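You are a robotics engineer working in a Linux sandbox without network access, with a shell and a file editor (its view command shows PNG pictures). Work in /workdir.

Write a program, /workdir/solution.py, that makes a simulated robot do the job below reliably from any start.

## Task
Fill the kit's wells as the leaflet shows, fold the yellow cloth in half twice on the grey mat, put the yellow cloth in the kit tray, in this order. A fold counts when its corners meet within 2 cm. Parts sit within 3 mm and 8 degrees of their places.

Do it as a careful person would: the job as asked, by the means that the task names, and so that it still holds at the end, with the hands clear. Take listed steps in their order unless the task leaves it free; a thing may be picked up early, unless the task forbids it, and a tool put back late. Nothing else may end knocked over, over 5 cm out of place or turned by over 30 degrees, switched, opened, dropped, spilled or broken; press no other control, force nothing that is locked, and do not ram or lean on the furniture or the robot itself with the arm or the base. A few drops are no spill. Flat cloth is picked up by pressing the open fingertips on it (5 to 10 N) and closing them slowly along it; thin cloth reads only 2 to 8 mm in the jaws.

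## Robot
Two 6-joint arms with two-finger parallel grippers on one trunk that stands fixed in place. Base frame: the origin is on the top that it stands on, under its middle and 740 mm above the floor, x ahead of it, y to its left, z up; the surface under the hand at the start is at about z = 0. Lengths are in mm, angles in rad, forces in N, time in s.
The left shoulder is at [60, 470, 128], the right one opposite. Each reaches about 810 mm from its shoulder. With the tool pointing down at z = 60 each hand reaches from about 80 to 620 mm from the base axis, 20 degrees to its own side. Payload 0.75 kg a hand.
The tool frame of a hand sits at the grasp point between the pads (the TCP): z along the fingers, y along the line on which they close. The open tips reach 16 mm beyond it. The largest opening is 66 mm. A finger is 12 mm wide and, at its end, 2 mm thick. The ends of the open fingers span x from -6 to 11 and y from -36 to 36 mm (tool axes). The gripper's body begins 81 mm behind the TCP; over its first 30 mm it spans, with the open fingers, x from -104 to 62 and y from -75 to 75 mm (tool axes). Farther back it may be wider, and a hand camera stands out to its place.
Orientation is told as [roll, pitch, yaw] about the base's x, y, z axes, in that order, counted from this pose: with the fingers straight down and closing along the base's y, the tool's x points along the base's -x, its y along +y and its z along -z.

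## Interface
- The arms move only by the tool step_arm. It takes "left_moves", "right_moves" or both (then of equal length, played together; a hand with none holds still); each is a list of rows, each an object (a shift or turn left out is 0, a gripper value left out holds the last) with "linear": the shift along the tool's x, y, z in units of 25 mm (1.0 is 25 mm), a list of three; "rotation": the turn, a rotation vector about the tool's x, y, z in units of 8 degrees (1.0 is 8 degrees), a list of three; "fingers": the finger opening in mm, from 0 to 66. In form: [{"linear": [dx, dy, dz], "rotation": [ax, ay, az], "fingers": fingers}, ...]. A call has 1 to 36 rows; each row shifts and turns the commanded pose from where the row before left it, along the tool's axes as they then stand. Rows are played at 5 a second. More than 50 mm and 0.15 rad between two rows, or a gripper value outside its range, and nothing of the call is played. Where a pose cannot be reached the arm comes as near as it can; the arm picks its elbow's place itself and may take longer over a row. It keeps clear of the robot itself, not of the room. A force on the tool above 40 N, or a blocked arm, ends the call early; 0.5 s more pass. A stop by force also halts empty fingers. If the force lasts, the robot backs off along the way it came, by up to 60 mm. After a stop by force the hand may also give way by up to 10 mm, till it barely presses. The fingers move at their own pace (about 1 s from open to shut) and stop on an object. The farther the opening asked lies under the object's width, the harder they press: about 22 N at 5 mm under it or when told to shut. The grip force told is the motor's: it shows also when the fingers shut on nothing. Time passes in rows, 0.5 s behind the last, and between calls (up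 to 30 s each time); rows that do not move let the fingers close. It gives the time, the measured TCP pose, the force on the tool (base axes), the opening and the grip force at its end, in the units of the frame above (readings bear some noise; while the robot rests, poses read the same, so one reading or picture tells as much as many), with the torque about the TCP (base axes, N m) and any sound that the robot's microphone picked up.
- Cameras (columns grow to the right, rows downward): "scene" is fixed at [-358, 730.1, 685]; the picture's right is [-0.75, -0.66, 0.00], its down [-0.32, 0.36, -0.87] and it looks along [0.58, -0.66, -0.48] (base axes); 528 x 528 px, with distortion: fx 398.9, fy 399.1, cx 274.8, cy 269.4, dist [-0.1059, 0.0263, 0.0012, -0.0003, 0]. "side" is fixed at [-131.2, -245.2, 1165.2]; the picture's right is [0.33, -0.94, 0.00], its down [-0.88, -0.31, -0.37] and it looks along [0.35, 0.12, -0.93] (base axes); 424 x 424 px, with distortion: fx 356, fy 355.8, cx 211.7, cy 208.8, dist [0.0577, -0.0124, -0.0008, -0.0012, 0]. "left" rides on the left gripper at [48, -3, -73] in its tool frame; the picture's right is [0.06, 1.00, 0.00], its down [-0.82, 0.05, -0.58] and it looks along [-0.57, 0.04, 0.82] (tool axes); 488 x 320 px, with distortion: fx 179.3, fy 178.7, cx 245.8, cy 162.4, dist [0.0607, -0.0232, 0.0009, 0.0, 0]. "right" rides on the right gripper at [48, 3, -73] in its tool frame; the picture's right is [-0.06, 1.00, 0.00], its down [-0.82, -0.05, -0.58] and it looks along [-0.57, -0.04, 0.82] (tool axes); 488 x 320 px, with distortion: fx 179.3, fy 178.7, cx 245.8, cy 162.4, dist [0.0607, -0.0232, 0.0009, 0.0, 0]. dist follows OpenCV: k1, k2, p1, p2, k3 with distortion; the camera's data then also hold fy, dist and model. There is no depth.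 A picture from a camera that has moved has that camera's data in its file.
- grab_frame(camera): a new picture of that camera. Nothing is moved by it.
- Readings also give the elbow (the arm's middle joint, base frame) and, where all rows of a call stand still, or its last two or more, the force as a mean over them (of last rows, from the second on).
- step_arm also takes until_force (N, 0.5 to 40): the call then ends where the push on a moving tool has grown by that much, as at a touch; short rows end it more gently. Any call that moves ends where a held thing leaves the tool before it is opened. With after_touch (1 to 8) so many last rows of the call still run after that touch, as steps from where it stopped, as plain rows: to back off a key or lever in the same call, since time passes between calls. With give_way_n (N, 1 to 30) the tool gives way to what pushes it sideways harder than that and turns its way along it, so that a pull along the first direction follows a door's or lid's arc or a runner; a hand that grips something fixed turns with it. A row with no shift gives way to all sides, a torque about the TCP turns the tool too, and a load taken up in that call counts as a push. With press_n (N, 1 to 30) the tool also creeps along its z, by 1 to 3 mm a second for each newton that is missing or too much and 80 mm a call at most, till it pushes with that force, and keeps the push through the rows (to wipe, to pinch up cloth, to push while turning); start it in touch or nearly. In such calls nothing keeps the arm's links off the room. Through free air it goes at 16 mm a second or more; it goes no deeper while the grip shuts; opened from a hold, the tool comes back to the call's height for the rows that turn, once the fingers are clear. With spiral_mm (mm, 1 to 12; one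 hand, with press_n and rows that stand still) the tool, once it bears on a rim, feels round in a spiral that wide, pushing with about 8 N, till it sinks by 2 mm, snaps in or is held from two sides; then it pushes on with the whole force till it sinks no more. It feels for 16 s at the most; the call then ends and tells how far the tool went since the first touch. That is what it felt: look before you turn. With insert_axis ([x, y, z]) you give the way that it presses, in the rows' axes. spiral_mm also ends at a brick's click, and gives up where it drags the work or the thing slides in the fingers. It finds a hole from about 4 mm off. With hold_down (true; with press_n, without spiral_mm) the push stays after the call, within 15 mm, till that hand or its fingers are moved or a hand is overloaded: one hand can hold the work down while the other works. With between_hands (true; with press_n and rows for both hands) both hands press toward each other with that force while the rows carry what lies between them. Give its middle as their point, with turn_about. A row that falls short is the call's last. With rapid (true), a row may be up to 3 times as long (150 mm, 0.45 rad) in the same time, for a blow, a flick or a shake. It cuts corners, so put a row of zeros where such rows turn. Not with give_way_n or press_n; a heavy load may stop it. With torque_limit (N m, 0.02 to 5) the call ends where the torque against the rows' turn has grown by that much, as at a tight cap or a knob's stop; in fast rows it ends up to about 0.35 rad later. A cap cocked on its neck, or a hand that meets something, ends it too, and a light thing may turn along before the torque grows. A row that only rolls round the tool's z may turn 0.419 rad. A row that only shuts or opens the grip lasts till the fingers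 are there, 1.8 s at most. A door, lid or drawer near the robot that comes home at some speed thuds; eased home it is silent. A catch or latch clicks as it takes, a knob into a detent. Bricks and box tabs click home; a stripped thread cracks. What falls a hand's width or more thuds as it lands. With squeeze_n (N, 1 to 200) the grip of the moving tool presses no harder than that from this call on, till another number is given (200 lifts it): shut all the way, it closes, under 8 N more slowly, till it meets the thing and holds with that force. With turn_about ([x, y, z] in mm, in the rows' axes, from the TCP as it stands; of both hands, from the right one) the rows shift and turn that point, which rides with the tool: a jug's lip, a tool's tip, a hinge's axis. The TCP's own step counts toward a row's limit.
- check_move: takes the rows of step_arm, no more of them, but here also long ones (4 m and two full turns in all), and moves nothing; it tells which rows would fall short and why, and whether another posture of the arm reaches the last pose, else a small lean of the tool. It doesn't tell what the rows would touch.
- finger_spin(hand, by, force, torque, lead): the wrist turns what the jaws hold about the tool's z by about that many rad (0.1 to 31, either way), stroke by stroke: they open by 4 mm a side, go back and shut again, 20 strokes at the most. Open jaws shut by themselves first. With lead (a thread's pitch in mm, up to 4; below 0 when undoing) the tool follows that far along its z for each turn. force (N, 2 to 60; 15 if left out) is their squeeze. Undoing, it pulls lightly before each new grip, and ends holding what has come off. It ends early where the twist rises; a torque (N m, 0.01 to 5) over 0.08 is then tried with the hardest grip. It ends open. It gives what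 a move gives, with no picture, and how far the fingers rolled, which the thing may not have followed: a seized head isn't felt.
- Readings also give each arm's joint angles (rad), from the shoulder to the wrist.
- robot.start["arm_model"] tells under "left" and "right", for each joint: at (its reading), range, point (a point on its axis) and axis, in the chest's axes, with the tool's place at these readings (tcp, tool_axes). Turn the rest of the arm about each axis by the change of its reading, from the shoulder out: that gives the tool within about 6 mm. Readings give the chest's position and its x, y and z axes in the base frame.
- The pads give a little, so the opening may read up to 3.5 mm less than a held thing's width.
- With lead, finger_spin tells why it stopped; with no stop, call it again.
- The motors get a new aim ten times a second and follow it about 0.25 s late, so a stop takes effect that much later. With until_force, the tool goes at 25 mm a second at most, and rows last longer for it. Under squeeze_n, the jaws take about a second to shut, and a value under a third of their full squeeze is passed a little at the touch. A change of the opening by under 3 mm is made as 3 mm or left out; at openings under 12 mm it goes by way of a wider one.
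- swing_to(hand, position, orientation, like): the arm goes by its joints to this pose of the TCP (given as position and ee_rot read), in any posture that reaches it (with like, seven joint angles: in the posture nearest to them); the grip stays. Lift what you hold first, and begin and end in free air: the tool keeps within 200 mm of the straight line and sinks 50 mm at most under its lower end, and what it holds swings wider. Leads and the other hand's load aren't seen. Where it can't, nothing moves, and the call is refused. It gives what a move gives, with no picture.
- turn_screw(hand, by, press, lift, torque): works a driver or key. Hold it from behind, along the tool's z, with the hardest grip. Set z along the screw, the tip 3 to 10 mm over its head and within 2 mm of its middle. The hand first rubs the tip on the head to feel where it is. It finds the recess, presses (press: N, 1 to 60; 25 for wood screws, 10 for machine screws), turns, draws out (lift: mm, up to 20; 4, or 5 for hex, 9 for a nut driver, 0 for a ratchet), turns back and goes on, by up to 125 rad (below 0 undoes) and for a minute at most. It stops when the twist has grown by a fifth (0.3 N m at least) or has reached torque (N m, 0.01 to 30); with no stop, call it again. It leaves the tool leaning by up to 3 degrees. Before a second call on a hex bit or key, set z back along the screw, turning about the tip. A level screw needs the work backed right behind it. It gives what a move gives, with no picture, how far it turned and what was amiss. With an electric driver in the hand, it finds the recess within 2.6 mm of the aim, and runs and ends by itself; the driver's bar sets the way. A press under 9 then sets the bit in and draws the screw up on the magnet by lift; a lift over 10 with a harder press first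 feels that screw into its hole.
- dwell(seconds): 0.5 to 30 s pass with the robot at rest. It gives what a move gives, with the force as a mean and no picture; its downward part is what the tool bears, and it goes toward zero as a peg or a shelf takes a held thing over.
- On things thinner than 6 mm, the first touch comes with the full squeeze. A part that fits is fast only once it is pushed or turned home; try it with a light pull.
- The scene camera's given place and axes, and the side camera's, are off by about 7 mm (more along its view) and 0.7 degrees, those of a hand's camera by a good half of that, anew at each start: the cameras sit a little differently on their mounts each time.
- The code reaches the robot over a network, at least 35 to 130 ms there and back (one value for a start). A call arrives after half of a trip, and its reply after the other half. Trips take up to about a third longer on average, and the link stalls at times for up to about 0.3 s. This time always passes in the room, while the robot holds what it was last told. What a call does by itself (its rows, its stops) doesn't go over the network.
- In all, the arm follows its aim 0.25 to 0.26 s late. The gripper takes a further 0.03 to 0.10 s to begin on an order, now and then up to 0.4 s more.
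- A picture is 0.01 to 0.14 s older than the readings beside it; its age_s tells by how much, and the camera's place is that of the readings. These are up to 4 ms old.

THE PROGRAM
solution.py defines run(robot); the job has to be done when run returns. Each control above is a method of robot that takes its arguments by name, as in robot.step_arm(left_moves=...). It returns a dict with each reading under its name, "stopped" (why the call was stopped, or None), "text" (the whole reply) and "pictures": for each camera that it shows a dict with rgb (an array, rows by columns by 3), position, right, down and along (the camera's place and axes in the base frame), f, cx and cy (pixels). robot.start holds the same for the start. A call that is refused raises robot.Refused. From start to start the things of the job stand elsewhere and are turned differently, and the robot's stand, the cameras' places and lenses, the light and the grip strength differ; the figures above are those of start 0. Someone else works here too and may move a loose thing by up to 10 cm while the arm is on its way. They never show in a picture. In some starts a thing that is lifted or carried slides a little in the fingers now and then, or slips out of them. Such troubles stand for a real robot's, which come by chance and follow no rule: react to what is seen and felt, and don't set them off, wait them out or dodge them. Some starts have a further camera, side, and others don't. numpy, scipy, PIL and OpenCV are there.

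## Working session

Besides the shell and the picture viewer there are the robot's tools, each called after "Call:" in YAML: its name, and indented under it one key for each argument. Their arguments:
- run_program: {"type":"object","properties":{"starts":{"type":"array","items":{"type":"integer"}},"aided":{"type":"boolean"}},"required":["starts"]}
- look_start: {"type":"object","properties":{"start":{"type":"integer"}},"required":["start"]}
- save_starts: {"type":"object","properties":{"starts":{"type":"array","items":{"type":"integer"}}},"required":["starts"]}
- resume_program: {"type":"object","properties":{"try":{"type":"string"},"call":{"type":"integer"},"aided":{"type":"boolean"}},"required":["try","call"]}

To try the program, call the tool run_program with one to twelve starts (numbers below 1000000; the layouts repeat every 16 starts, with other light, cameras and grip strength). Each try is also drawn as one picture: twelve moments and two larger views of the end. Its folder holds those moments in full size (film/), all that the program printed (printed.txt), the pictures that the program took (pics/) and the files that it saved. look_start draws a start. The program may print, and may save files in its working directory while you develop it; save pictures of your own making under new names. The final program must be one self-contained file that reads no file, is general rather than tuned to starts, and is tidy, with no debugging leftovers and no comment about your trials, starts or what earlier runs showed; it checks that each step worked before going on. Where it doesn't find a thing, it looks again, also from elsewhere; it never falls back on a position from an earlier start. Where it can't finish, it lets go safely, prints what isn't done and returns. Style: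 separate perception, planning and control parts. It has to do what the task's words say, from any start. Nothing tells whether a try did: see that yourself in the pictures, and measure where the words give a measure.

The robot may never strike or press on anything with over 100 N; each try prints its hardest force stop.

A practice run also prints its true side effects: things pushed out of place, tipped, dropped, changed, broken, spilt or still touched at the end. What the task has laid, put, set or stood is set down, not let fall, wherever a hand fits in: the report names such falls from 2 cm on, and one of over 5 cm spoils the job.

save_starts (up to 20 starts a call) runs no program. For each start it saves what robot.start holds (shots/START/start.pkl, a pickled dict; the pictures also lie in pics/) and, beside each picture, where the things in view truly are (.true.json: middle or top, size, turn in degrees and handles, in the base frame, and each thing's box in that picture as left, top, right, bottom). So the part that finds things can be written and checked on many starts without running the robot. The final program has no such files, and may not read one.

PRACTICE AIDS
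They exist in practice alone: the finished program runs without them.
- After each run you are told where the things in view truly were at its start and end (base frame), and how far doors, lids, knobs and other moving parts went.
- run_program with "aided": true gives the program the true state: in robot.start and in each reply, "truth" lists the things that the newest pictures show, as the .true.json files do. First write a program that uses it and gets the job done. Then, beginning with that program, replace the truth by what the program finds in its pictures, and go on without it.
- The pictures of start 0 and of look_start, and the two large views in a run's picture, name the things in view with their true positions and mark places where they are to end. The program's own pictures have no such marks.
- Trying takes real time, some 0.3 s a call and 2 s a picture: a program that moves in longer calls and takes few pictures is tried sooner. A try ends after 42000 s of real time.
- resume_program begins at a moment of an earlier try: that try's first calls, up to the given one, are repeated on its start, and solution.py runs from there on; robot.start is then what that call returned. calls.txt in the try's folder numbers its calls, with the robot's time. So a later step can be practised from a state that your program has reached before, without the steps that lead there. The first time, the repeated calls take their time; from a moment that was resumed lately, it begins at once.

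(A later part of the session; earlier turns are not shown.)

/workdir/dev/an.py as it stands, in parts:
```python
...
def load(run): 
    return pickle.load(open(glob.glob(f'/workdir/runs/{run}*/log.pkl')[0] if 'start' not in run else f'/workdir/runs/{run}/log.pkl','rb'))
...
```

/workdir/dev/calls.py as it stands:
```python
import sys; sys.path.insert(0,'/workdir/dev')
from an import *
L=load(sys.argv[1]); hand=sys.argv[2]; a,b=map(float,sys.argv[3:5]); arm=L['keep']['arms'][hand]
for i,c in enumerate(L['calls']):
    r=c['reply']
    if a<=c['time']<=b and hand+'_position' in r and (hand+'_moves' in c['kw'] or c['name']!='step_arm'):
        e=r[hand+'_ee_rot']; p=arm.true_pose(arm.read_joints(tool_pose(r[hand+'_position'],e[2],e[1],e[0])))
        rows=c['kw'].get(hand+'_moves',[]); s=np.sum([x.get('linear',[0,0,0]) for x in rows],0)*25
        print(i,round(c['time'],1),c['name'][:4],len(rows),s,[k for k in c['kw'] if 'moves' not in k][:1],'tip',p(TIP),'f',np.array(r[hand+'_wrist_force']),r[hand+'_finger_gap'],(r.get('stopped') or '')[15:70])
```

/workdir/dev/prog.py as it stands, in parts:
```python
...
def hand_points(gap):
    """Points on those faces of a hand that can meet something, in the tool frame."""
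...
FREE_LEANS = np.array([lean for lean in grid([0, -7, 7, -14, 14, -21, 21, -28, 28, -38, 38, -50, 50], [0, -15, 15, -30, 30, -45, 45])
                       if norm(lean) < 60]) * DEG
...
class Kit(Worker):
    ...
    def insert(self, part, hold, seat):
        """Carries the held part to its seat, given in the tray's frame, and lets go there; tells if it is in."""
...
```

View /tmp/s.png

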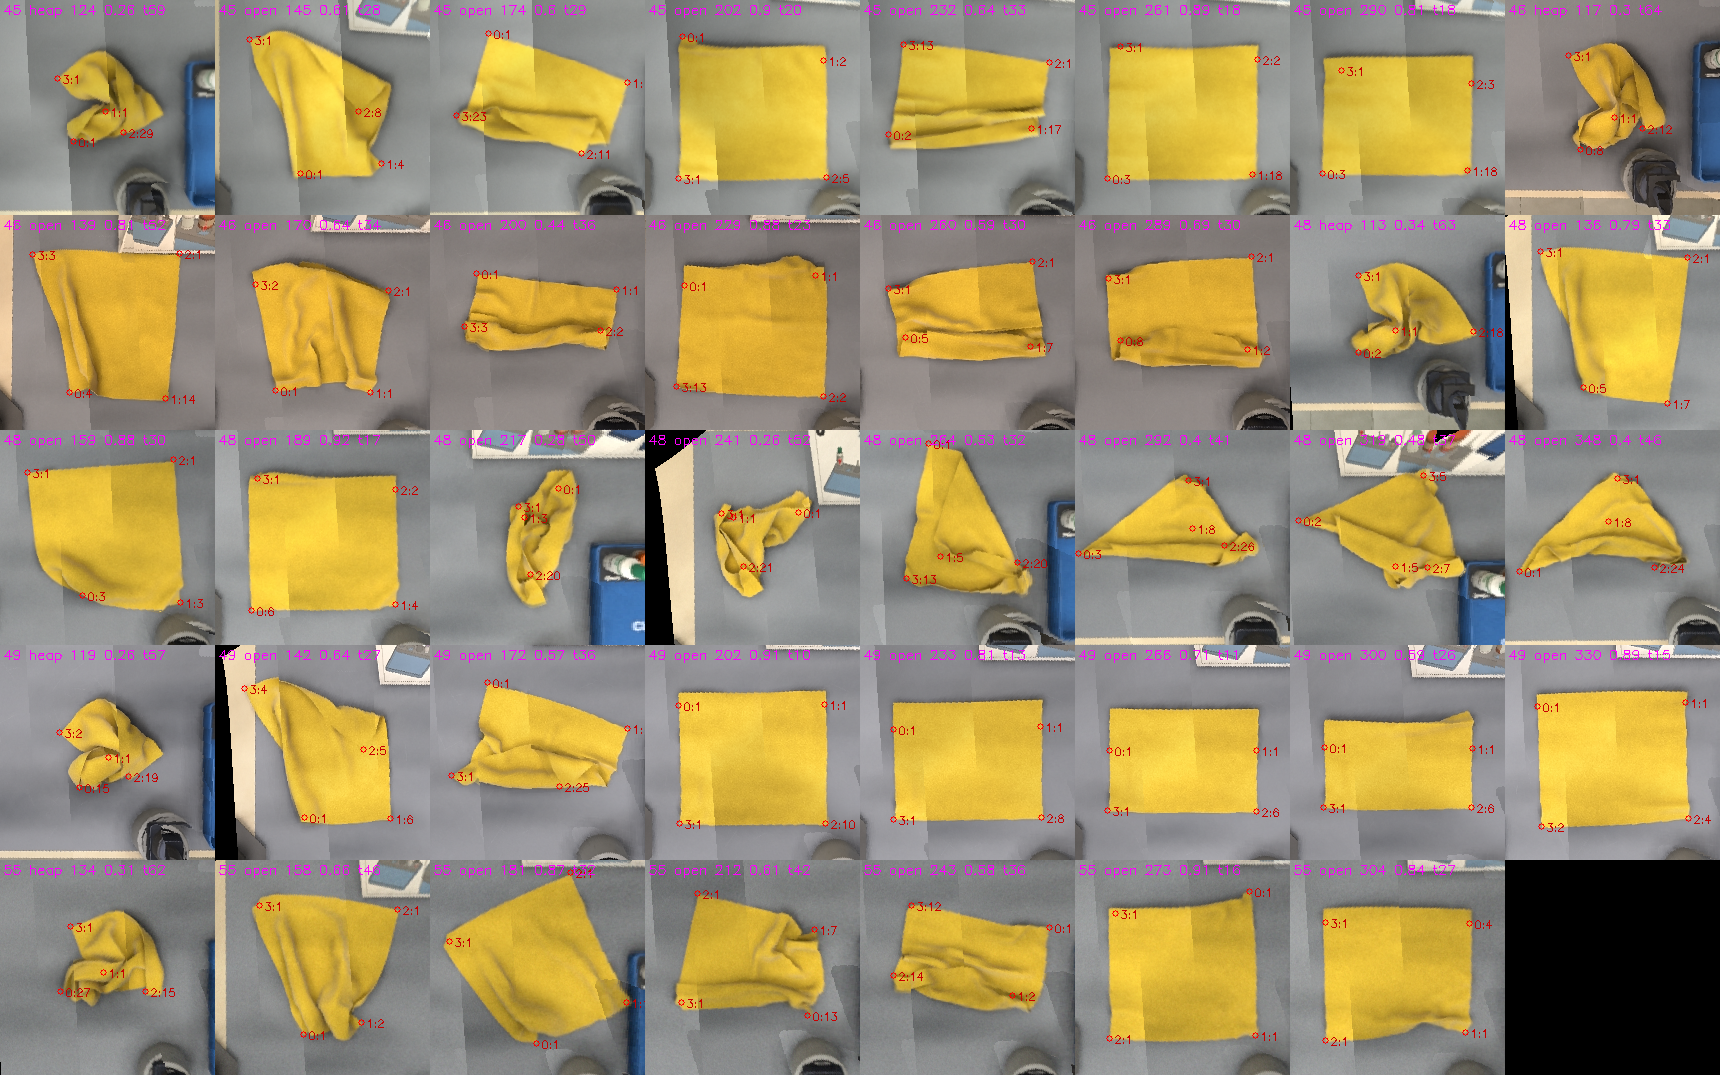

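```bash
cd /workdir; python3 - <<'E'
import sys; sys.path.insert(0,'/workdir/dev')
from an import *
for run in ('024_start45','024_start49','024_start55'):
    L=load(run); t=0; print(run)
    for i,c in enumerate(L['calls']):
        rows=max([len(v) for k,v in c['kw'].items() if 'moves' in k],default=0)
        if c['time']-t-rows*.2>9: print('  ',i,c['name'],rows,round(t),round(c['time']-t,1),c['kw'].get('camera',''),end=';')
        t=c['time']
    print()
E
free -m; ls -la runs/024_start45/; ls -la --time-style=full-iso runs/024_start44 runs/024_start47 runs/024_start53 | grep -v '^d\|total'; dmesg 2>/dev/null | tail -3
```

```text
024_start45
   28 step_arm 10 24 18.5 ;   145 step_arm 10 195 17.1 ;   146 step_arm 12 212 31.5 ;   147 step_arm 7 244 31.9 ;   174 step_arm 10 322 14.7 ;   202 step_arm 10 391 17.6 ;   232 step_arm 10 464 14.7 ;   244 step_arm 16 503 50.9 ;   247 step_arm 21 554 47.4 ;   261 step_arm 10 624 15.3 ;
024_start49
   28 step_arm 10 25 18.6 ;   142 step_arm 10 200 32.9 ;   172 step_arm 10 298 14.6 ;   202 step_arm 10 364 14.6 ;   233 step_arm 10 432 14.7 ;   245 step_arm 5 463 14.4 ;   248 step_arm 16 477 64.8 ;   266 step_arm 10 568 13.9 ;   300 step_arm 10 639 17.6 ;
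024_start55
   28 step_arm 10 26 18.5 ;   150 step_arm 10 214 32.4 ;   152 step_arm 5 246 34.5 ;   181 step_arm 10 329 16.1 ;   212 step_arm 10 406 15.9 ;   243 step_arm 10 484 13.3 ;   255 step_arm 15 521 67.2 ;   258 step_arm 21 588 35.7 ;   273 step_arm 10 649 19.6 ;
               total        used        free      shared  buff/cache   available
Mem:            3984         374        3258          13         581        3609
Swap:              0           0           0
total 47108
drwxr-xr-x   4 agent agent     4096 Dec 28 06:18 .
drwxr-xr-x 103 agent agent     4096 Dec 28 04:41 ..
-rw-r--r--   1 agent agent     6064 Jan  1  1970 calls.txt
drwxr-xr-x   2 agent agent     4096 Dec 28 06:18 film
-rw-r--r--   1 agent agent  1070918 Jan  1  1970 film.png
-rw-r--r--   1 agent agent 47006259 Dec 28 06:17 log.pkl
-rw-r--r--   1 agent agent     5626 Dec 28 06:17 log.txt
drwxr-xr-x   2 agent agent    12288 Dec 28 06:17 pics
-rw-r--r--   1 agent agent        0 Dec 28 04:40 printed.txt
-rw-r--r--   1 agent agent   105391 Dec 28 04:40 prog_used.py
-rw-r--r--   1 agent agent     1780 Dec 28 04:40 solution.py
runs/024_start44:
-rw-r--r--   1 agent agent    907 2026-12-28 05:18:40.440006647 +0000 log.txt
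-rw-r--r--   1 agent agent      0 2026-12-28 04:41:17.464107376 +0000 printed.txt
-rw-r--r--   1 agent agent 105391 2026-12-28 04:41:21.345605081 +0000 prog_used.py
-rw-r--r--   1 agent agent   1780 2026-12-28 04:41:16.807654975 +0000 solution.py

runs/024_start47:
-rw-r--r--   1 agent agent   4303 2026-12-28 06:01:47.239890477 +0000 log.txt
-rw-r--r--   1 agent agent      0 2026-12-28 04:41:14.500107509 +0000 printed.txt
-rw-r--r--   1 agent agent 105391 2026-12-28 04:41:15.589507553 +0000 prog_used.py
-rw-r--r--   1 agent agent   1780 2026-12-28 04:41:13.702747114 +0000 solution.py

runs/024_start53:
-rw-r--r--   1 agent agent    907 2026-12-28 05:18:46.248006386 +0000 log.txt
-rw-r--r--   1 agent agent      0 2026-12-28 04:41:18.580107326 +0000 printed.txt
-rw-r--r--   1 agent agent 105391 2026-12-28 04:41:22.208107163 +0000 prog_used.py
-rw-r--r--   1 agent agent   1780 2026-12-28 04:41:17.815153205 +0000 solution.py
```

```bash
cd /workdir; python3 dev/orth.py . 8 215 2.0 024_start50 024_start51 024_start52 024_start54; for s in 48 50 51 52 54; do echo == $s; grep 'DRAG\|SPREAD\|MISS\|HIND\|force\|SHORT' runs/024_start$s/log.txt | sed 's/array//g; s/np.float64//g; s/  */ /g' | cut -c1-130; done
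```

```text
== 48
[112 154s] DRAG left [213.3 156.5 0. ] [400. 325. 0.] c3@2 m0.78
[135 192s] DRAG left [120.7 120. 0. ] [90. 25. 0.] c1@3 m0.82
[158 266s] SPREAD 1 True -37 ('right', 'left') [(([349.8, 12. ]), 'c2@4 m0.81'), (([327.5, 300.1]), 'c3@3 m0.78')]
[188 332s] SPREAD -1 False -33 ('right', 'left') [(([342.5, 20.9]), 'c2@28 m0.83'), (([339.2, 309.1]), 'c3@13 m0.17')]
[216 396s] DRAG left [328.5 62.8 0. ] [400. 325. 0.] c3@14 m0.36
[240 439s] DRAG left [256. 255.4 0. ] [ 90. -25. 0.] c2@58 m0.72
[263 558s] SPREAD -1 False -43 ('right', 'left') [(([ 95. , -60.9]), 'c2@46 m0.21'), (([352.5, 81.8]), 'c0@65 m0.16')]
[291 627s] DRAG left [262.7 82.3 0. ] [400. -25. 0.] c3@33 m0.00
[318 669s] SPREAD -1 False -61 ('left', 'right') [(([289. , 141.2]), 'c0@97 m0.02'), (([ 236.2, -103.8]), 'c2@73 m0.14')]
== 50
[112 159s] DRAG left [272.6 183.8 0. ] [375. 325. 0.] c3@3 m0.91
[135 199s] SPREAD -1 False -62 ('right', 'left') [(([367.1, 91.5]), 'c2@76 m0.39'), (([433.7, 270.2]), 'c3@96 m0.08')]
[164 297s] SPREAD -1 False -65 ('left', 'right') [(([108.8, 348.3]), 'c3@41 m0.73'), (([67.1, 86. ]), 'c2@3 m0.80')]
[177 338s] MISSED
[188 356s] SPREAD -1 False -65 ('left', 'right') [(([47.2, 94.7]), 'c2@2 m0.87'), (([242. , 12.4]), 'c1@3 m0.83')]
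[217 432s] SPREAD -1 False -42 ('right', 'left') [(([343.6, 36. ]), 'c0@11 m0.70'), (([301.6, 260.2]), 'c3@39 m0.71')]
[245 625s] SPREAD -1 False -85 ('right', 'left') [(([113.6, 54.5]), 'c0@40 m0.42'), (([316.6, 54. ]), 'c1@0 m0.65')]
[261 697s] SHORT ["row 20 (row 20: the arm would meet the robot's body; short by 10.0 mm and 0.0 rad)"]
[263 699s] SHORT ["row 1 (row 1: the arm would meet the robot's body; short by 9.0 mm and 0.0 rad)"]
[265 702s] SHORT ["row 1 (row 1: the arm would meet the robot's body; short by 9.0 mm and 0.017 rad)"]
[267 704s] SHORT ["row 1 (row 1: the arm would meet the robot's body; short by 8.0 mm and 0.017 rad)"]
[269 706s] SHORT ["row 3 (row 3: the arm would meet the robot's body; short by 3.0 mm and 0.017 rad)"]
== 51
[137 186s] DRAG left [281.1 199.7 0. ] [405. 325. 0.] c3@3 m0.88
[160 224s] DRAG left [208.7 95.1 0. ] [230. -25. 0.] c1@3 m0.49
[183 299s] SPREAD -1 False -81 ('left', 'right') [(([ 89.3, 145.5]), 'c0@3 m0.93'), (([196.5, -56.6]), 'c1@41 m0.90')]
[214 401s] SPREAD -1 False -33 ('right', 'left') [(([363. , 22.6]), 'c2@3 m0.67'), (([264.2, 292.8]), 'c3@9 m0.04')]
[244 478s] SPREAD 1 True -40 ('right', 'left') [(([330.7, 17.8]), 'c1@4 m0.54'), (([313.7, 291.8]), 'c0@23 m0.24')]
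[274 634s] SPREAD 1 True -41 ('right', 'left') [(([337.3, 28.8]), 'c1@20 m0.68'), (([357.8, 298.8]), 'c0@17 m0.27')]
== 52
[124 165s] DRAG left [229.6 196.7 0. ] [385. 345. 0.] c3@3 m0.84
[147 234s] DRAG left [128.3 131.8 0. ] [75. -5. 0.] c1@2 m0.69
[171 283s] SPREAD 1 True -44 ('right', 'left') [(([334. , -1.5]), 'c2@5 m0.74'), (([296.7, 282.7]), 'c3@4 m0.82')]
[201 362s] SPREAD -1 True -96 ('left', 'right') [(([ 70.4, 332.2]), 'c0@3 m0.82'), (([73.6, 44. ]), 'c1@2 m0.70')]
[203 383s] HINDERED there is no clear way for a hand
[204 386s] SHORT ['row 5 (row 5: the arm is stretched; short by 5.0 mm and 0.052 rad)']
[214 400s] SPREAD -1 True -97 ('left', 'right') [(([ 69.6, 331.3]), 'c0@4 m0.87'), (([72.9, 44.3]), 'c1@1 m0.80')]
[235 461s] STOP stopped in row 2 (left hand): the force on the tool passed its limit at 45 N (the readings are from after the stop
[246 530s] SPREAD 1 True -46 ('right', 'left') [(([345. , 25.2]), 'c2@26 m0.75'), (([332.6, 320.2]), 'c3@22 m0.87')]
== 54
[120 164s] DRAG left [273.4 138.2 0. ] [400. 295. 0.] c3@3 m0.85
[141 202s] SPREAD -1 False -32 ('right', 'left') [(([310.8, 42.3]), 'c1@112 m0.13'), (([438.5, 288.3]), 'c3@42 m0.20')]
[172 299s] DRAG left [323.9 107.9 0. ] [400. 295. 0.] c3@49 m0.29
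[194 340s] DRAG left [314.9 75.4 0. ] [400. -25. 0.] c1@3 m0.86
[217 384s] SPREAD -1 False -35 ('left', 'right') [(([404.8, 279.9]), 'c3@8 m0.24'), (([270.3, 27.9]), 'c2@103 m0.21')]
[249 465s] SPREAD -1 True -35 ('left', 'right') [(([110.1, 285.1]), 'c3@5 m0.30'), (([122.2, -5.5]), 'c2@107 m0.74')]
[278 670s] SPREAD -1 False -34 ('left', 'right') [(([118. , 298.6]), 'c3@10 m0.33'), (([117.2, -2.1]), 'c2@101 m0.37')]
```

View /tmp/s.png

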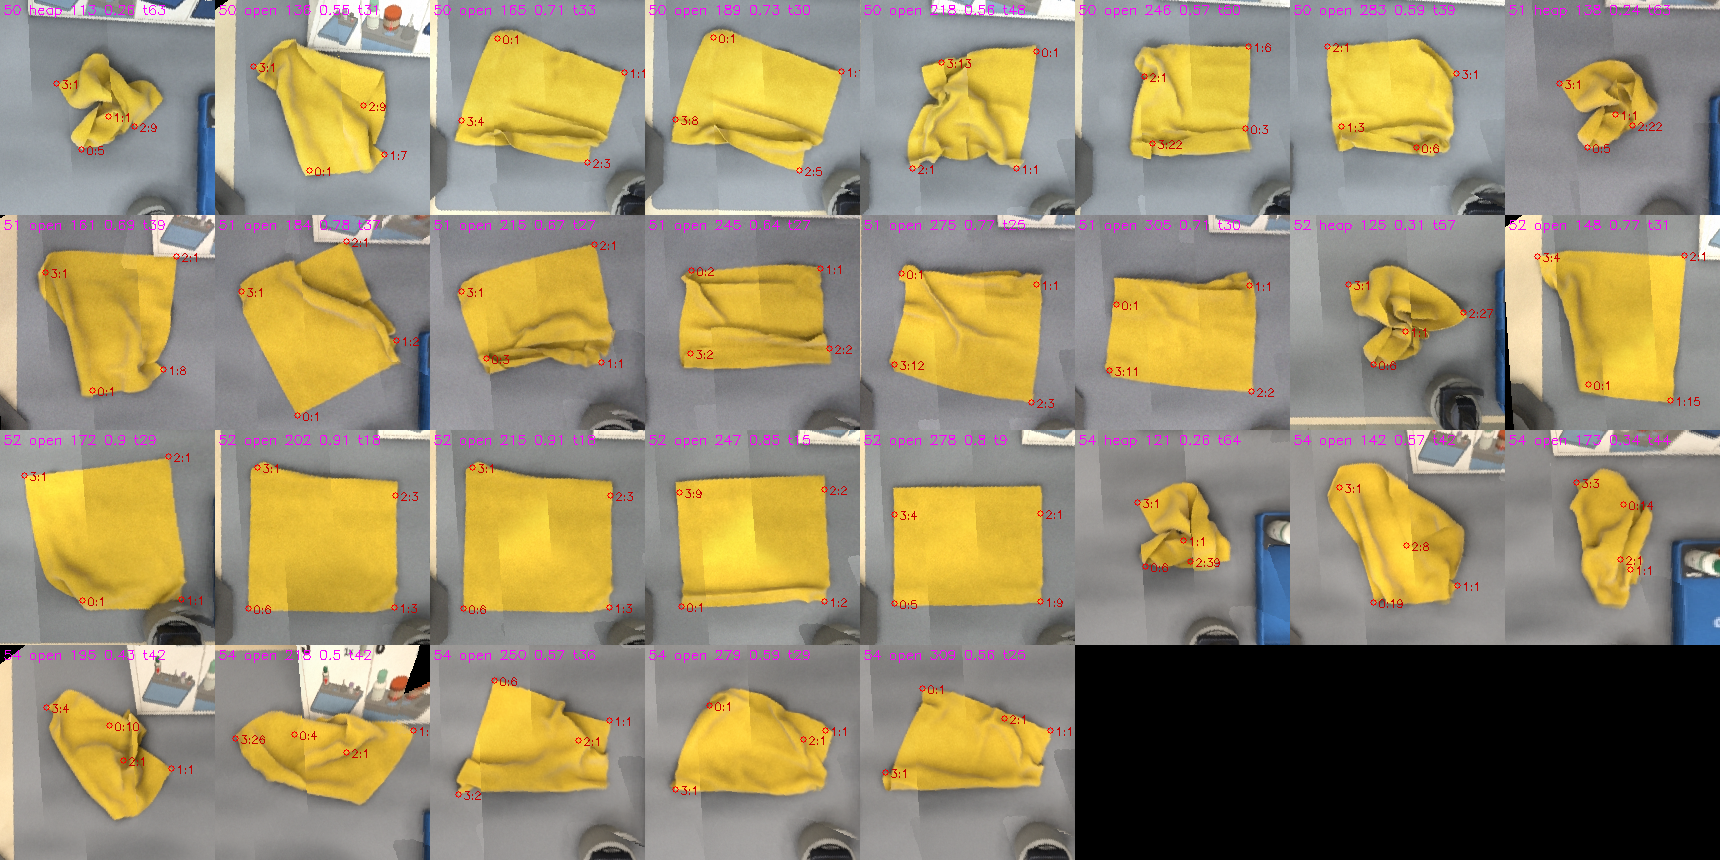

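```bash
cd /workdir; for s in 45 49 52 55 47; do echo == $s; grep 'SPREAD\|open hang\|LOOK' runs/024_start$s/log.txt | sed 's/array//g; s/np.float64//g; s/  */ /g' | cut -c1-135 | sed 's/SPREAD \(-\?1 [A-Za-z]*\).*(\(.\)\(right\|left\).*/SPREAD \1 \3/' | tail -n +3; done
```

```text
== 45
[144 195s] LOOK open 4 [[145, 228, 1], [164, 66, 4], [268, 113, 8], [413, 330, 1]] [115, 163, 169, 260, 286, 363] 0.61 28.0 | seen 58 [
[144 195s] SPREAD -1 False right
[160 299s] open hang [[120, 66, 96], [116, -204, 182], [125, -128, 296], [147, 122, 311]] [[139, 106, 338], [138, -145, 333]] [1.6, 1.9
[173 322s] LOOK open 4 [[324, 227, 1], [227, -52, 1], [85, 42, 11], [160, 292, 23]] [171, 178, 262, 295, 303, 351] 0.6 29.0 | seen 56 [
[173 322s] SPREAD 1 True right
[188 364s] open hang [[-162, 145, 292], [-169, -134, 286], [-183, -136, 61], [-176, 149, 70]] [[-168, 133, 312], [-164, -132, 308]] [2.
[201 391s] LOOK open 4 [[356, 305, 1], [308, 21, 2], [73, 16, 5], [71, 312, 1]] [235, 285, 287, 296, 375, 404] 0.9 20.0 | seen 86 [280,
[201 391s] SPREAD -1 False right
[217 439s] open hang [[149, 125, 325], [134, -158, 338], [105, -184, 121], [147, 94, 92]] [[139, 111, 337], [136, -151, 332]] [2.8, 3.1
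[231 464s] LOOK open 4 [[150, 290, 2], [161, 5, 17], [293, -32, 1], [329, 261, 13]] [138, 182, 286, 295, 306, 352] 0.64 33.0 | seen 60 
[231 464s] SPREAD 1 True right
[246 554s] open hang [[-176, 149, 65], [-187, -134, 80], [-158, -139, 288], [-163, 143, 293]] [[-165, 132, 312], [-164, -132, 306]] [2.
[260 624s] LOOK open 4 [[71, 316, 3], [80, 27, 18], [310, 15, 2], [336, 291, 1]] [231, 266, 276, 289, 368, 384] 0.89 18.0 | seen 86 [26
[260 624s] SPREAD 1 True right
[275 664s] open hang [[-179, 145, 88], [-208, -137, 111], [-160, -141, 266], [-145, 126, 281]] [[-166, 132, 312], [-165, -135, 305]] [2
[289 689s] LOOK open 4 [[102, 317, 3], [109, 28, 18], [283, 18, 3], [308, 278, 1]] [175, 210, 261, 289, 321, 349] 0.81 18.0 | seen 77 [
== 49
[141 200s] LOOK open 4 [[164, 289, 1], [162, 118, 6], [301, 171, 5], [424, 409, 4]] [149, 171, 181, 267, 286, 391] 0.64 27.0 | seen 61 
[141 200s] SPREAD -1 False right
[156 264s] open hang [[129, 56, 99], [153, -209, 192], [108, -111, 294], [142, 132, 349]] [[142, 101, 338], [144, -134, 339]] [2.2, 1.8
[171 298s] LOOK open 4 [[355, 228, 1], [263, -53, 1], [147, 83, 25], [168, 299, 1]] [180, 201, 218, 255, 295, 364] 0.57 36.0 | seen 53 
[171 298s] SPREAD 1 True right
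[186 338s] open hang [[-154, 151, 300], [-160, -135, 294], [-176, -140, 70], [-166, 140, 63]] [[-166, 133, 314], [-162, -128, 314]] [2.
[201 364s] LOOK open 4 [[318, 314, 1], [319, 21, 1], [82, 20, 10], [83, 313, 1]] [235, 237, 293, 293, 375, 377] 0.91 10.0 | seen 86 [25
[201 364s] SPREAD 1 True right
[217 405s] open hang [[-161, 151, 271], [-174, -136, 271], [-181, -141, 93], [-170, 148, 90]] [[-165, 135, 313], [-162, -127, 309]] [2.
[232 432s] LOOK open 4 [[292, 312, 1], [298, 18, 1], [115, 15, 8], [113, 311, 1]] [179, 183, 294, 296, 346, 347] 0.81 13.0 | seen 77 [2
[232 432s] SPREAD 1 True right
[250 542s] open hang [[-170, 150, 243], [-165, -142, 242], [-178, -138, 117], [-165, 150, 121]] [[-166, 136, 313], [-164, -133, 307]] [
[265 568s] LOOK open 4 [[263, 313, 1], [261, 18, 1], [139, 19, 6], [142, 316, 1]] [121, 122, 295, 297, 319, 321] 0.71 11.0 | seen 67 [2
[265 568s] SPREAD 1 True right
[284 612s] open hang [[-174, 148, 268], [-161, -136, 265], [-202, -140, 155], [-174, 146, 151]] [[-166, 135, 313], [-163, -135, 309]] [
[299 639s] LOOK open 4 [[290, 314, 1], [288, 18, 1], [169, 20, 6], [170, 316, 1]] [119, 120, 296, 296, 318, 320] 0.59 26.0 | seen 58 [1
[299 639s] SPREAD -1 True left
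[315 682s] open hang [[143, 118, 95], [175, -171, 107], [142, -153, 319], [134, 124, 326]] [[136, 109, 343], [139, -152, 339]] [2.2, 2.
[329 708s] LOOK open 4 [[333, 298, 1], [341, 2, 1], [109, -4, 4], [93, 290, 2]] [232, 240, 295, 296, 376, 381] 0.89 15.0 | seen 86 [263
== 52
[147 234s] LOOK open 4 [[161, 297, 1], [128, 133, 15], [419, 104, 1], [417, 398, 4]] [168, 275, 293, 294, 323, 392] 0.77 31.0 | seen 73
[157 260s] open hang [[-143, 9, 1], [-132, -176, 15], [143, -171, 1], [113, 118, 1]] [[-119, -167, 25], [45, -517, 219]] [2.0, 66.0]
[171 283s] LOOK open 4 [[50, 168, 1], [52, -29, 1], [338, -4, 1], [300, 285, 1]] [197, 276, 287, 291, 336, 399] 0.9 29.0 | seen 87 [225
[171 283s] SPREAD 1 True right
[187 336s] open hang [[-174, 125, 61], [-176, -151, 80], [-163, -137, 293], [-159, 144, 300]] [[-168, 135, 317], [-163, -129, 316]] [2.
[201 362s] LOOK open 4 [[71, 335, 6], [72, 43, 3], [297, 41, 3], [353, 316, 1]] [225, 281, 283, 292, 372, 391] 0.91 18.0 | seen 88 [288
[201 362s] SPREAD -1 True left
[214 400s] LOOK open 4 [[71, 335, 6], [72, 43, 3], [297, 41, 3], [353, 316, 1]] [225, 281, 283, 292, 372, 391] 0.91 18.0 | seen 88 [288
[214 400s] SPREAD -1 True left
[230 449s] open hang [[124, 131, 328], [119, -141, 329], [119, -162, 92], [110, 120, 100]] [[127, 118, 345], [136, -150, 340]] [2.7, 2.
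[246 530s] LOOK open 4 [[86, 308, 1], [95, 22, 2], [319, 23, 2], [313, 312, 9]] [224, 227, 286, 289, 362, 369] 0.85 15.0 | seen 82 [248
[246 530s] SPREAD 1 True right
[262 715s] open hang [[-160, 139, 88], [-182, -149, 100], [-168, -147, 274], [-163, 143, 269]] [[-166, 134, 310], [-160, -133, 312]] [2
[277 741s] LOOK open 4 [[93, 331, 5], [97, 38, 9], [273, 39, 1], [272, 331, 4]] [176, 179, 292, 293, 340, 344] 0.8 9.0 | seen 77 [231, 
== 55
[157 284s] LOOK open 4 [[159, 238, 1], [183, 122, 2], [409, 49, 1], [416, 325, 1]] [118, 238, 272, 276, 309, 314] 0.66 46.0 | seen 62 [
[168 311s] open hang [[-139, -42, 1], [-72, -184, 1], [186, -134, 1], [75, 117, 1]] [[-67, -164, 24], [29, -498, 218]] [2.5, 65.9]
[180 329s] LOOK open 4 [[80, 92, 1], [162, -88, 14], [420, 24, 1], [284, 266, 1]] [198, 268, 278, 282, 347, 375] 0.87 32.0 | seen 82 [2
[180 329s] SPREAD -1 False left
[197 376s] open hang [[137, -156, 342], [124, -152, 157], [172, 52, 92], [142, 111, 324]] [[142, 100, 339], [141, -135, 341]] [2.3, 3.4
[211 406s] LOOK open 4 [[98, 18, 13], [271, 3, 7], [343, 237, 1], [125, 270, 1]] [174, 220, 244, 254, 304, 328] 0.61 42.0 | seen 57 [26
[211 406s] SPREAD -1 False right
[227 453s] open hang [[201, -168, 165], [157, -116, 329], [150, 107, 332], [147, 59, 96]] [[139, 90, 343], [137, -132, 347]] [2.3, 2.9]
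[242 484s] LOOK open 4 [[293, -40, 1], [155, 35, 2], [196, 273, 14], [337, 237, 12]] [145, 156, 242, 272, 281, 327] 0.58 36.0 | seen 54
[242 484s] SPREAD 1 True right
[257 588s] open hang [[-168, -138, 292], [-173, -140, 79], [-179, 144, 70], [-155, 136, 300]] [[-163, 130, 314], [-166, -128, 313]] [2.
[272 649s] LOOK open 4 [[379, 28, 1], [90, 16, 1], [84, 308, 1], [335, 295, 1]] [251, 271, 289, 292, 372, 407] 0.91 16.0 | seen 86 [258
[272 649s] SPREAD -1 True left
[288 695s] open hang [[137, -180, 105], [139, -145, 320], [128, 124, 328], [156, 102, 93]] [[139, 106, 339], [137, -145, 341]] [2.3, 2.
[303 722s] LOOK open 4 [[328, -3, 4], [109, 6, 1], [93, 286, 1], [330, 285, 1]] [219, 237, 280, 288, 357, 372] 0.84 27.0 | seen 81 [262
== 47
[138 192s] LOOK open 4 [[168, 296, 1], [146, 132, 14], [430, 98, 1], [402, 341, 4]] [166, 238, 245, 286, 329, 330] 0.76 26.0 | seen 72 
[148 247s] open hang [[-160, 29, 1], [-137, -175, 15], [137, -172, 1], [104, 108, 1]] [[-126, -165, 25], [28, -499, 217]] [2.4, 66.0]
[160 264s] LOOK open 4 [[54, 168, 1], [75, -50, 5], [361, -21, 1], [317, 257, 1]] [219, 277, 282, 288, 361, 390] 0.91 31.0 | seen 87 [2
[160 264s] SPREAD 1 True right
[176 306s] open hang [[-152, 143, 63], [-176, -128, 62], [-167, -133, 287], [-163, 136, 300]] [[-167, 130, 316], [-163, -127, 309]] [2.
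[190 333s] LOOK open 4 [[116, 318, 2], [102, 31, 10], [363, 27, 1], [325, 298, 1]] [210, 261, 274, 287, 348, 382] 0.85 20.0 | seen 82 [
[190 333s] SPREAD -1 True left
[206 377s] open hang [[116, 124, 319], [123, -146, 317], [143, -158, 110], [124, 121, 131]] [[139, 112, 340], [143, -150, 340]] [5.5, 2
[220 406s] LOOK open 4 [[114, 287, 2], [133, 19, 1], [346, 22, 1], [288, 279, 4]] [174, 213, 264, 269, 303, 352] 0.64 29.0 | seen 61 [1
[220 406s] SPREAD -1 False left
[237 454s] open hang [[137, 119, 320], [135, -137, 331], [147, -153, 134], [131, 122, 177]] [[140, 108, 336], [139, -149, 335]] [3.1, 3
[249 616s] LOOK open 4 [[124, 282, 1], [128, 27, 1], [307, 24, 1], [246, 279, 1]] [122, 179, 255, 262, 279, 316] 0.62 26.0 | seen 58 [1
```

```bash
cd /workdir; python3 dev/calls.py 024_start52 left 425 475 | cut -c1-200;  python3 dev/calls.py 024_start52 right 449 462 | cut -c1-200; echo; python3 dev/calls.py 024_start50 left 680 700 | cut -c1-200; python3 dev/calls.py 024_start50 right 680 700 | cut -c1-200; python3 - <<'E'
import sys; sys.path.insert(0,'/workdir/dev')
from an import *
L=load('024_start49'); print({k:v for k,v in L['calls'][202]['truth']['yellow cloth'].items()})
L=load('024_start50'); print([[k for k in c['reply'] if 'reach' in k] for c in L['calls'][255:270]])
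E
```

```text
217 425.6 step 10 [  -5.4 -214.6  129. ] [] tip [ 95.  320.3  86.1] f [ 1.  -0.1  3.3] 40.1 
220 428.0 step 4 [ 1.3  2.4 60.3] [] tip [ 94.4 320.5  25.9] f [ 0.1 -0.5  2.1] 40.1 
221 429.5 step 3 [-0.9  4.  13.8] [] tip [ 96.8 318.6  10.6] f [ 0.7 -0.7  3.2] 40.1 
223 432.5 step 4 [ 0.3 -1.1 10.3] [] tip [ 96.8 318.8   2.5] f [-0.6  4.1 14.8] 40.1 
224 433.7 step 2 [ 1.8 -0.4 -0.3] [] tip [ 96.8 318.8   2.5] f [ 0.7  0.1 11.7] 40.1 
225 443.4 step 9 [ 0. -0.  0.] [] tip [ 96.8 318.8   2.6] f [0.3 1.2 9.3] 3.1 
228 448.8 step 19 [ -80.6  182.1 -351.2] [] tip [337.1 303.2 344.6] f [-4.6 -0.1 -5.4] 2.7 
231 455.5 step 21 [  23.4 -186.4  342.3] [] tip [130.4 293.6  12.7] f [-0.2 -0.6  2.9] 2.7 
232 456.9 step 3 [ 3.  -4.5  5.1] [] tip [123.9 295.6  10.2] f [2.9 0.5 0.1] 3.1 
234 459.7 step 4 [3.  4.7 7.3] [] tip [123.2 294.    5.2] f [ 0.2  7.2 29.7] 2.7 
235 460.8 step 10 [ -1.2 -21.2  -1.6] [] tip [117.6 294.9   9. ] f [-4.1  5.  14.5] 16.3 2 (left hand): the force on the tool passed its limit a
236 463.4 step 9 [  4.7 -14.9   4.3] [] tip [106.5 295.7  14.4] f [ 0.9  2.3 17.8] 42.5 
237 465.5 step 6 [-30.7 -28.5 -59.7] [] tip [108.4 298.9  77.8] f [ 0.1 -0.4 -3.4] 44.5 
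239 471.2 step 7 [  27.1  -32.  -159.2] [] tip [144.7 357.  233.8] f [ 0.5  0.5 -3.2] 66.0 
241 473.5 step 5 [-95.6 140.1  -2.9] [] tip [278.  260.4 235.9] f [-4.5  2.9 -3.5] 66.0 
231 455.5 step 21 [ 94.6 219.7 299.3] [] tip [125.7  33.7  13.1] f [ -3.1 -13.4  -0.9] 2.7 
232 456.9 step 3 [-0.7 -0.3  3.1] [] tip [125.1  34.7  10.9] f [-1.9 -6.8  0.9] 2.7 
233 458.1 step 1 [ 3.2 -1.3  5.1] [] tip [125.1  32.8   9. ] f [0.6 1.4 2.4] 2.7 
234 459.7 step 4 [-2.3 -2.7  8. ] [] tip [125.1  32.8   3.7] f [-0.5  1.6  4.7] 2.7 
235 460.8 step 10 [ 2.6 27.5 -5.1] [] tip [119.1  33.5   5.5] f [0.1 4.7 3.2] 17.3 2 (left hand): the force on the tool passed its limit a

255 685.5 step 8 [0. 0. 0.] [] tip [305.5  78.7   2.2] f [-0.1 -2.3 11.1] 2.4 
258 691.0 step 19 [ -86.8  103.7 -371.4] [] tip [341.5 264.8 339.1] f [ 0.6 -1.  -4.1] 2.4 
261 696.8 step 20 [-85.  138.7 369.5] [] tip [122.1 266.3  19.6] f [1.4 1.  3.4] 2.4 
262 698.0 swin 0 0.0 ['hand'] tip [122.1 266.4  19.1] f [-0.8  0.8 -2.6] 2.4 
263 699.0 step 1 [-6.   3.8 14.7] [] tip [122.8 265.7  17.2] f [1.9 0.6 4. ] 2.4 
255 685.5 step 8 [-0.  0. -0.] [] tip [123.5  80.9   3.6] f [ 0.  -8.7  5.3] 8.1 
258 691.0 step 19 [-229.1 -132.  -276. ] [] tip [342.3  84.2 325.2] f [-3.2 -2.9 -4.3] 6.3 
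261 696.8 step 20 [123.3 261.1 278.1] [] tip [120.   85.7  10.6] f [0.2 2.5 3.3] 6.3 
262 698.0 swin 0 0.0 ['hand'] tip [119.9  85.5  10.1] f [1.  3.7 4. ] 6.3 
263 699.0 step 1 [-0. -0.  0.] [] tip [119.9  85.4   9.8] f [1.2 3.5 3.2] 6.3 
{'name': 'yellow cloth', 'centre': [222.0, 166.0, 2.0], 'corners': [[347.0, 21.0, 5.0], [341.0, 315.0, 7.0], [80.0, 312.0, 1.0], [81.0, 19.0, 10.0]], 'top_z': 10.0, 'own_corners': [[315.0, 315.0, 1.0], [318.0, 22.0, 1.0], [81.0, 19.0, 10.0], [80.0, 312.0, 1.0]], 'lies_open': 0.91}
[[], [], [], [], [], [], ['left hand out of reach, approached as far as the arm can'], [], ['left hand out of reach, approached as far as the arm can'], [], ['left hand out of reach, approached as far as the arm can'], [], ['left hand out of reach, approached as far as the arm can'], [], ['left hand out of reach, approached as far as the arm can']]
```

```bash
cd /workdir; cat dev/plans.py; cat dev/an.py | head -60; python3 - <<'E'
import sys; sys.path.insert(0,'/workdir/dev')
from prog import *
print(len(hand_points(8)), len(FREE_LEANS))
E
```

```text
import sys; sys.path.insert(0,'/workdir/dev')
from show import *
import time
# usage: plans.py index RUN... : what flatten would plan at the given look of each run
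P.LOG=lambda *a: print('   ',*a)
for run in sys.argv[2:]:
    L=load(run); ls=list(looks(run)); arms=L['keep']['arms']
    for k in map(int,sys.argv[1].split(',')):
        if k>=len(ls): continue
        tag,vs,C,sc=ls[k]; sq=place_for_square(sc); o=Outline(vs,sc,sq.p,400,2); t=time.time()
        def which(c):
            d=norm((C-c.tip)[:,:2]); return f'c{d.argmin()}@{d.min():.0f} m{c.merit:.2f}'
        P.WHICH=which; print(run,k,tag,round(o.area/900),sq.p[:2],[(which(a),which(b),s) for a,b,s in edge_options(o)[:2]])
        sp=o.area>.4*9e4 and plan_spread(arms,sc,o,sq,0)
        if not sp: plan_drag(arms,sc,o,sq,0)
        print('    t',round(time.time()-t,1))
import sys,pickle,glob
sys.path.insert(0,'/workdir/dev')
import numpy as np, cv2
from prog import *
import prog as P
np.set_printoptions(precision=1,suppress=True,linewidth=200)
def load(run): 
    return pickle.load(open(glob.glob(f'/workdir/runs/{run}*/log.pkl')[0] if 'start' not in run else f'/workdir/runs/{run}/log.pkl','rb'))
def sheet(ims,cols,path='/tmp/s.png',scale=1,labels=None):
    ims=[np.clip(i,0,255).astype(np.uint8) for i in ims]
    ims=[np.dstack([i]*3) if i.ndim==2 else i for i in ims]
    if scale!=1: ims=[cv2.resize(i,None,fx=scale,fy=scale,interpolation=cv2.INTER_CUBIC if scale>1 else cv2.INTER_AREA) for i in ims]
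    h=max(i.shape[0] for i in ims); w=max(i.shape[1] for i in ims); rows=-(-len(ims)//cols)
    S=np.zeros((rows*h,cols*w,3),np.uint8)
    for k,i in enumerate(ims):
        i=i.copy()
        if labels: cv2.putText(i,str(labels[k]),(3,14),0,0.45,(255,0,255),1)
        S[k//cols*h:k//cols*h+i.shape[0],k%cols*w:k%cols*w+i.shape[1]]=i
    cv2.imwrite(path,S[...,::-1])
def dots(im,px,col=(255,0,0),s=1,r=1):
    for p in np.reshape(px,(-1,2)):
        if abs(p).max()<5000: cv2.circle(im,tuple(int(round(v*16)) for v in ((p+.5)*s-.5)),int(r*16),col,-1,cv2.LINE_AA,4)
def big(v,s): return cv2.resize(np.clip(v.rgb,0,255).astype(np.uint8),None,fx=s,fy=s,interpolation=cv2.INTER_CUBIC)
def grabs(L,cam=None):
    return [(i,c) for i,c in enumerate(L['calls']) if c['name']=='grab_frame' and (cam is None or c['kw']['camera']==cam)]
def rebuild(L,upto=None):
    """driver + hand views from a log"""
    class R: start=L['calls'][0]['reply']
    d=Driver(R()); views=[]; mounts={'left':[],'right':[]}
    for i,c in enumerate(L['calls'][:upto]):
        if c['name']=='grab_frame':
            cam=c['kw']['camera']; v=View(c['reply']['pictures'][cam]); v.index=i; v.truth=c['truth']
            if cam in d.hands:
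                h=d.hands[cam]; v.hand=cam; v.gap=h.gap; mounts[cam].append(h.read.inverse()*v.read_pose); views.append(v)
        elif 'left_position' in c['reply']: d.take(c['reply'])
    for n,a in d.arms.items():
        if mounts[n]: a.mount=Pose(np.mean([m.p for m in mounts[n]],0),Rotation.from_matrix([m.R for m in mounts[n]]).mean().as_matrix())
    for v in views: a=d.arms[v.hand]; v.joints=a.read_joints(v.read_pose*a.mount.inverse())
    return d,views
def calibrated(run):
    """log, scene, all hand views with calibrated poses"""
    L=load(run); d,views=rebuild(L); arms=L['keep']['arms']
    for v in views:
        a=arms[v.hand]; v.joints=a.read_joints(v.read_pose*a.mount.inverse()); v.pose=a.true_pose(v.joints)*a.true_mount(); v.hide_fingers(a.true_mount())
    return L,L['keep']['scene'],views
347 87
```

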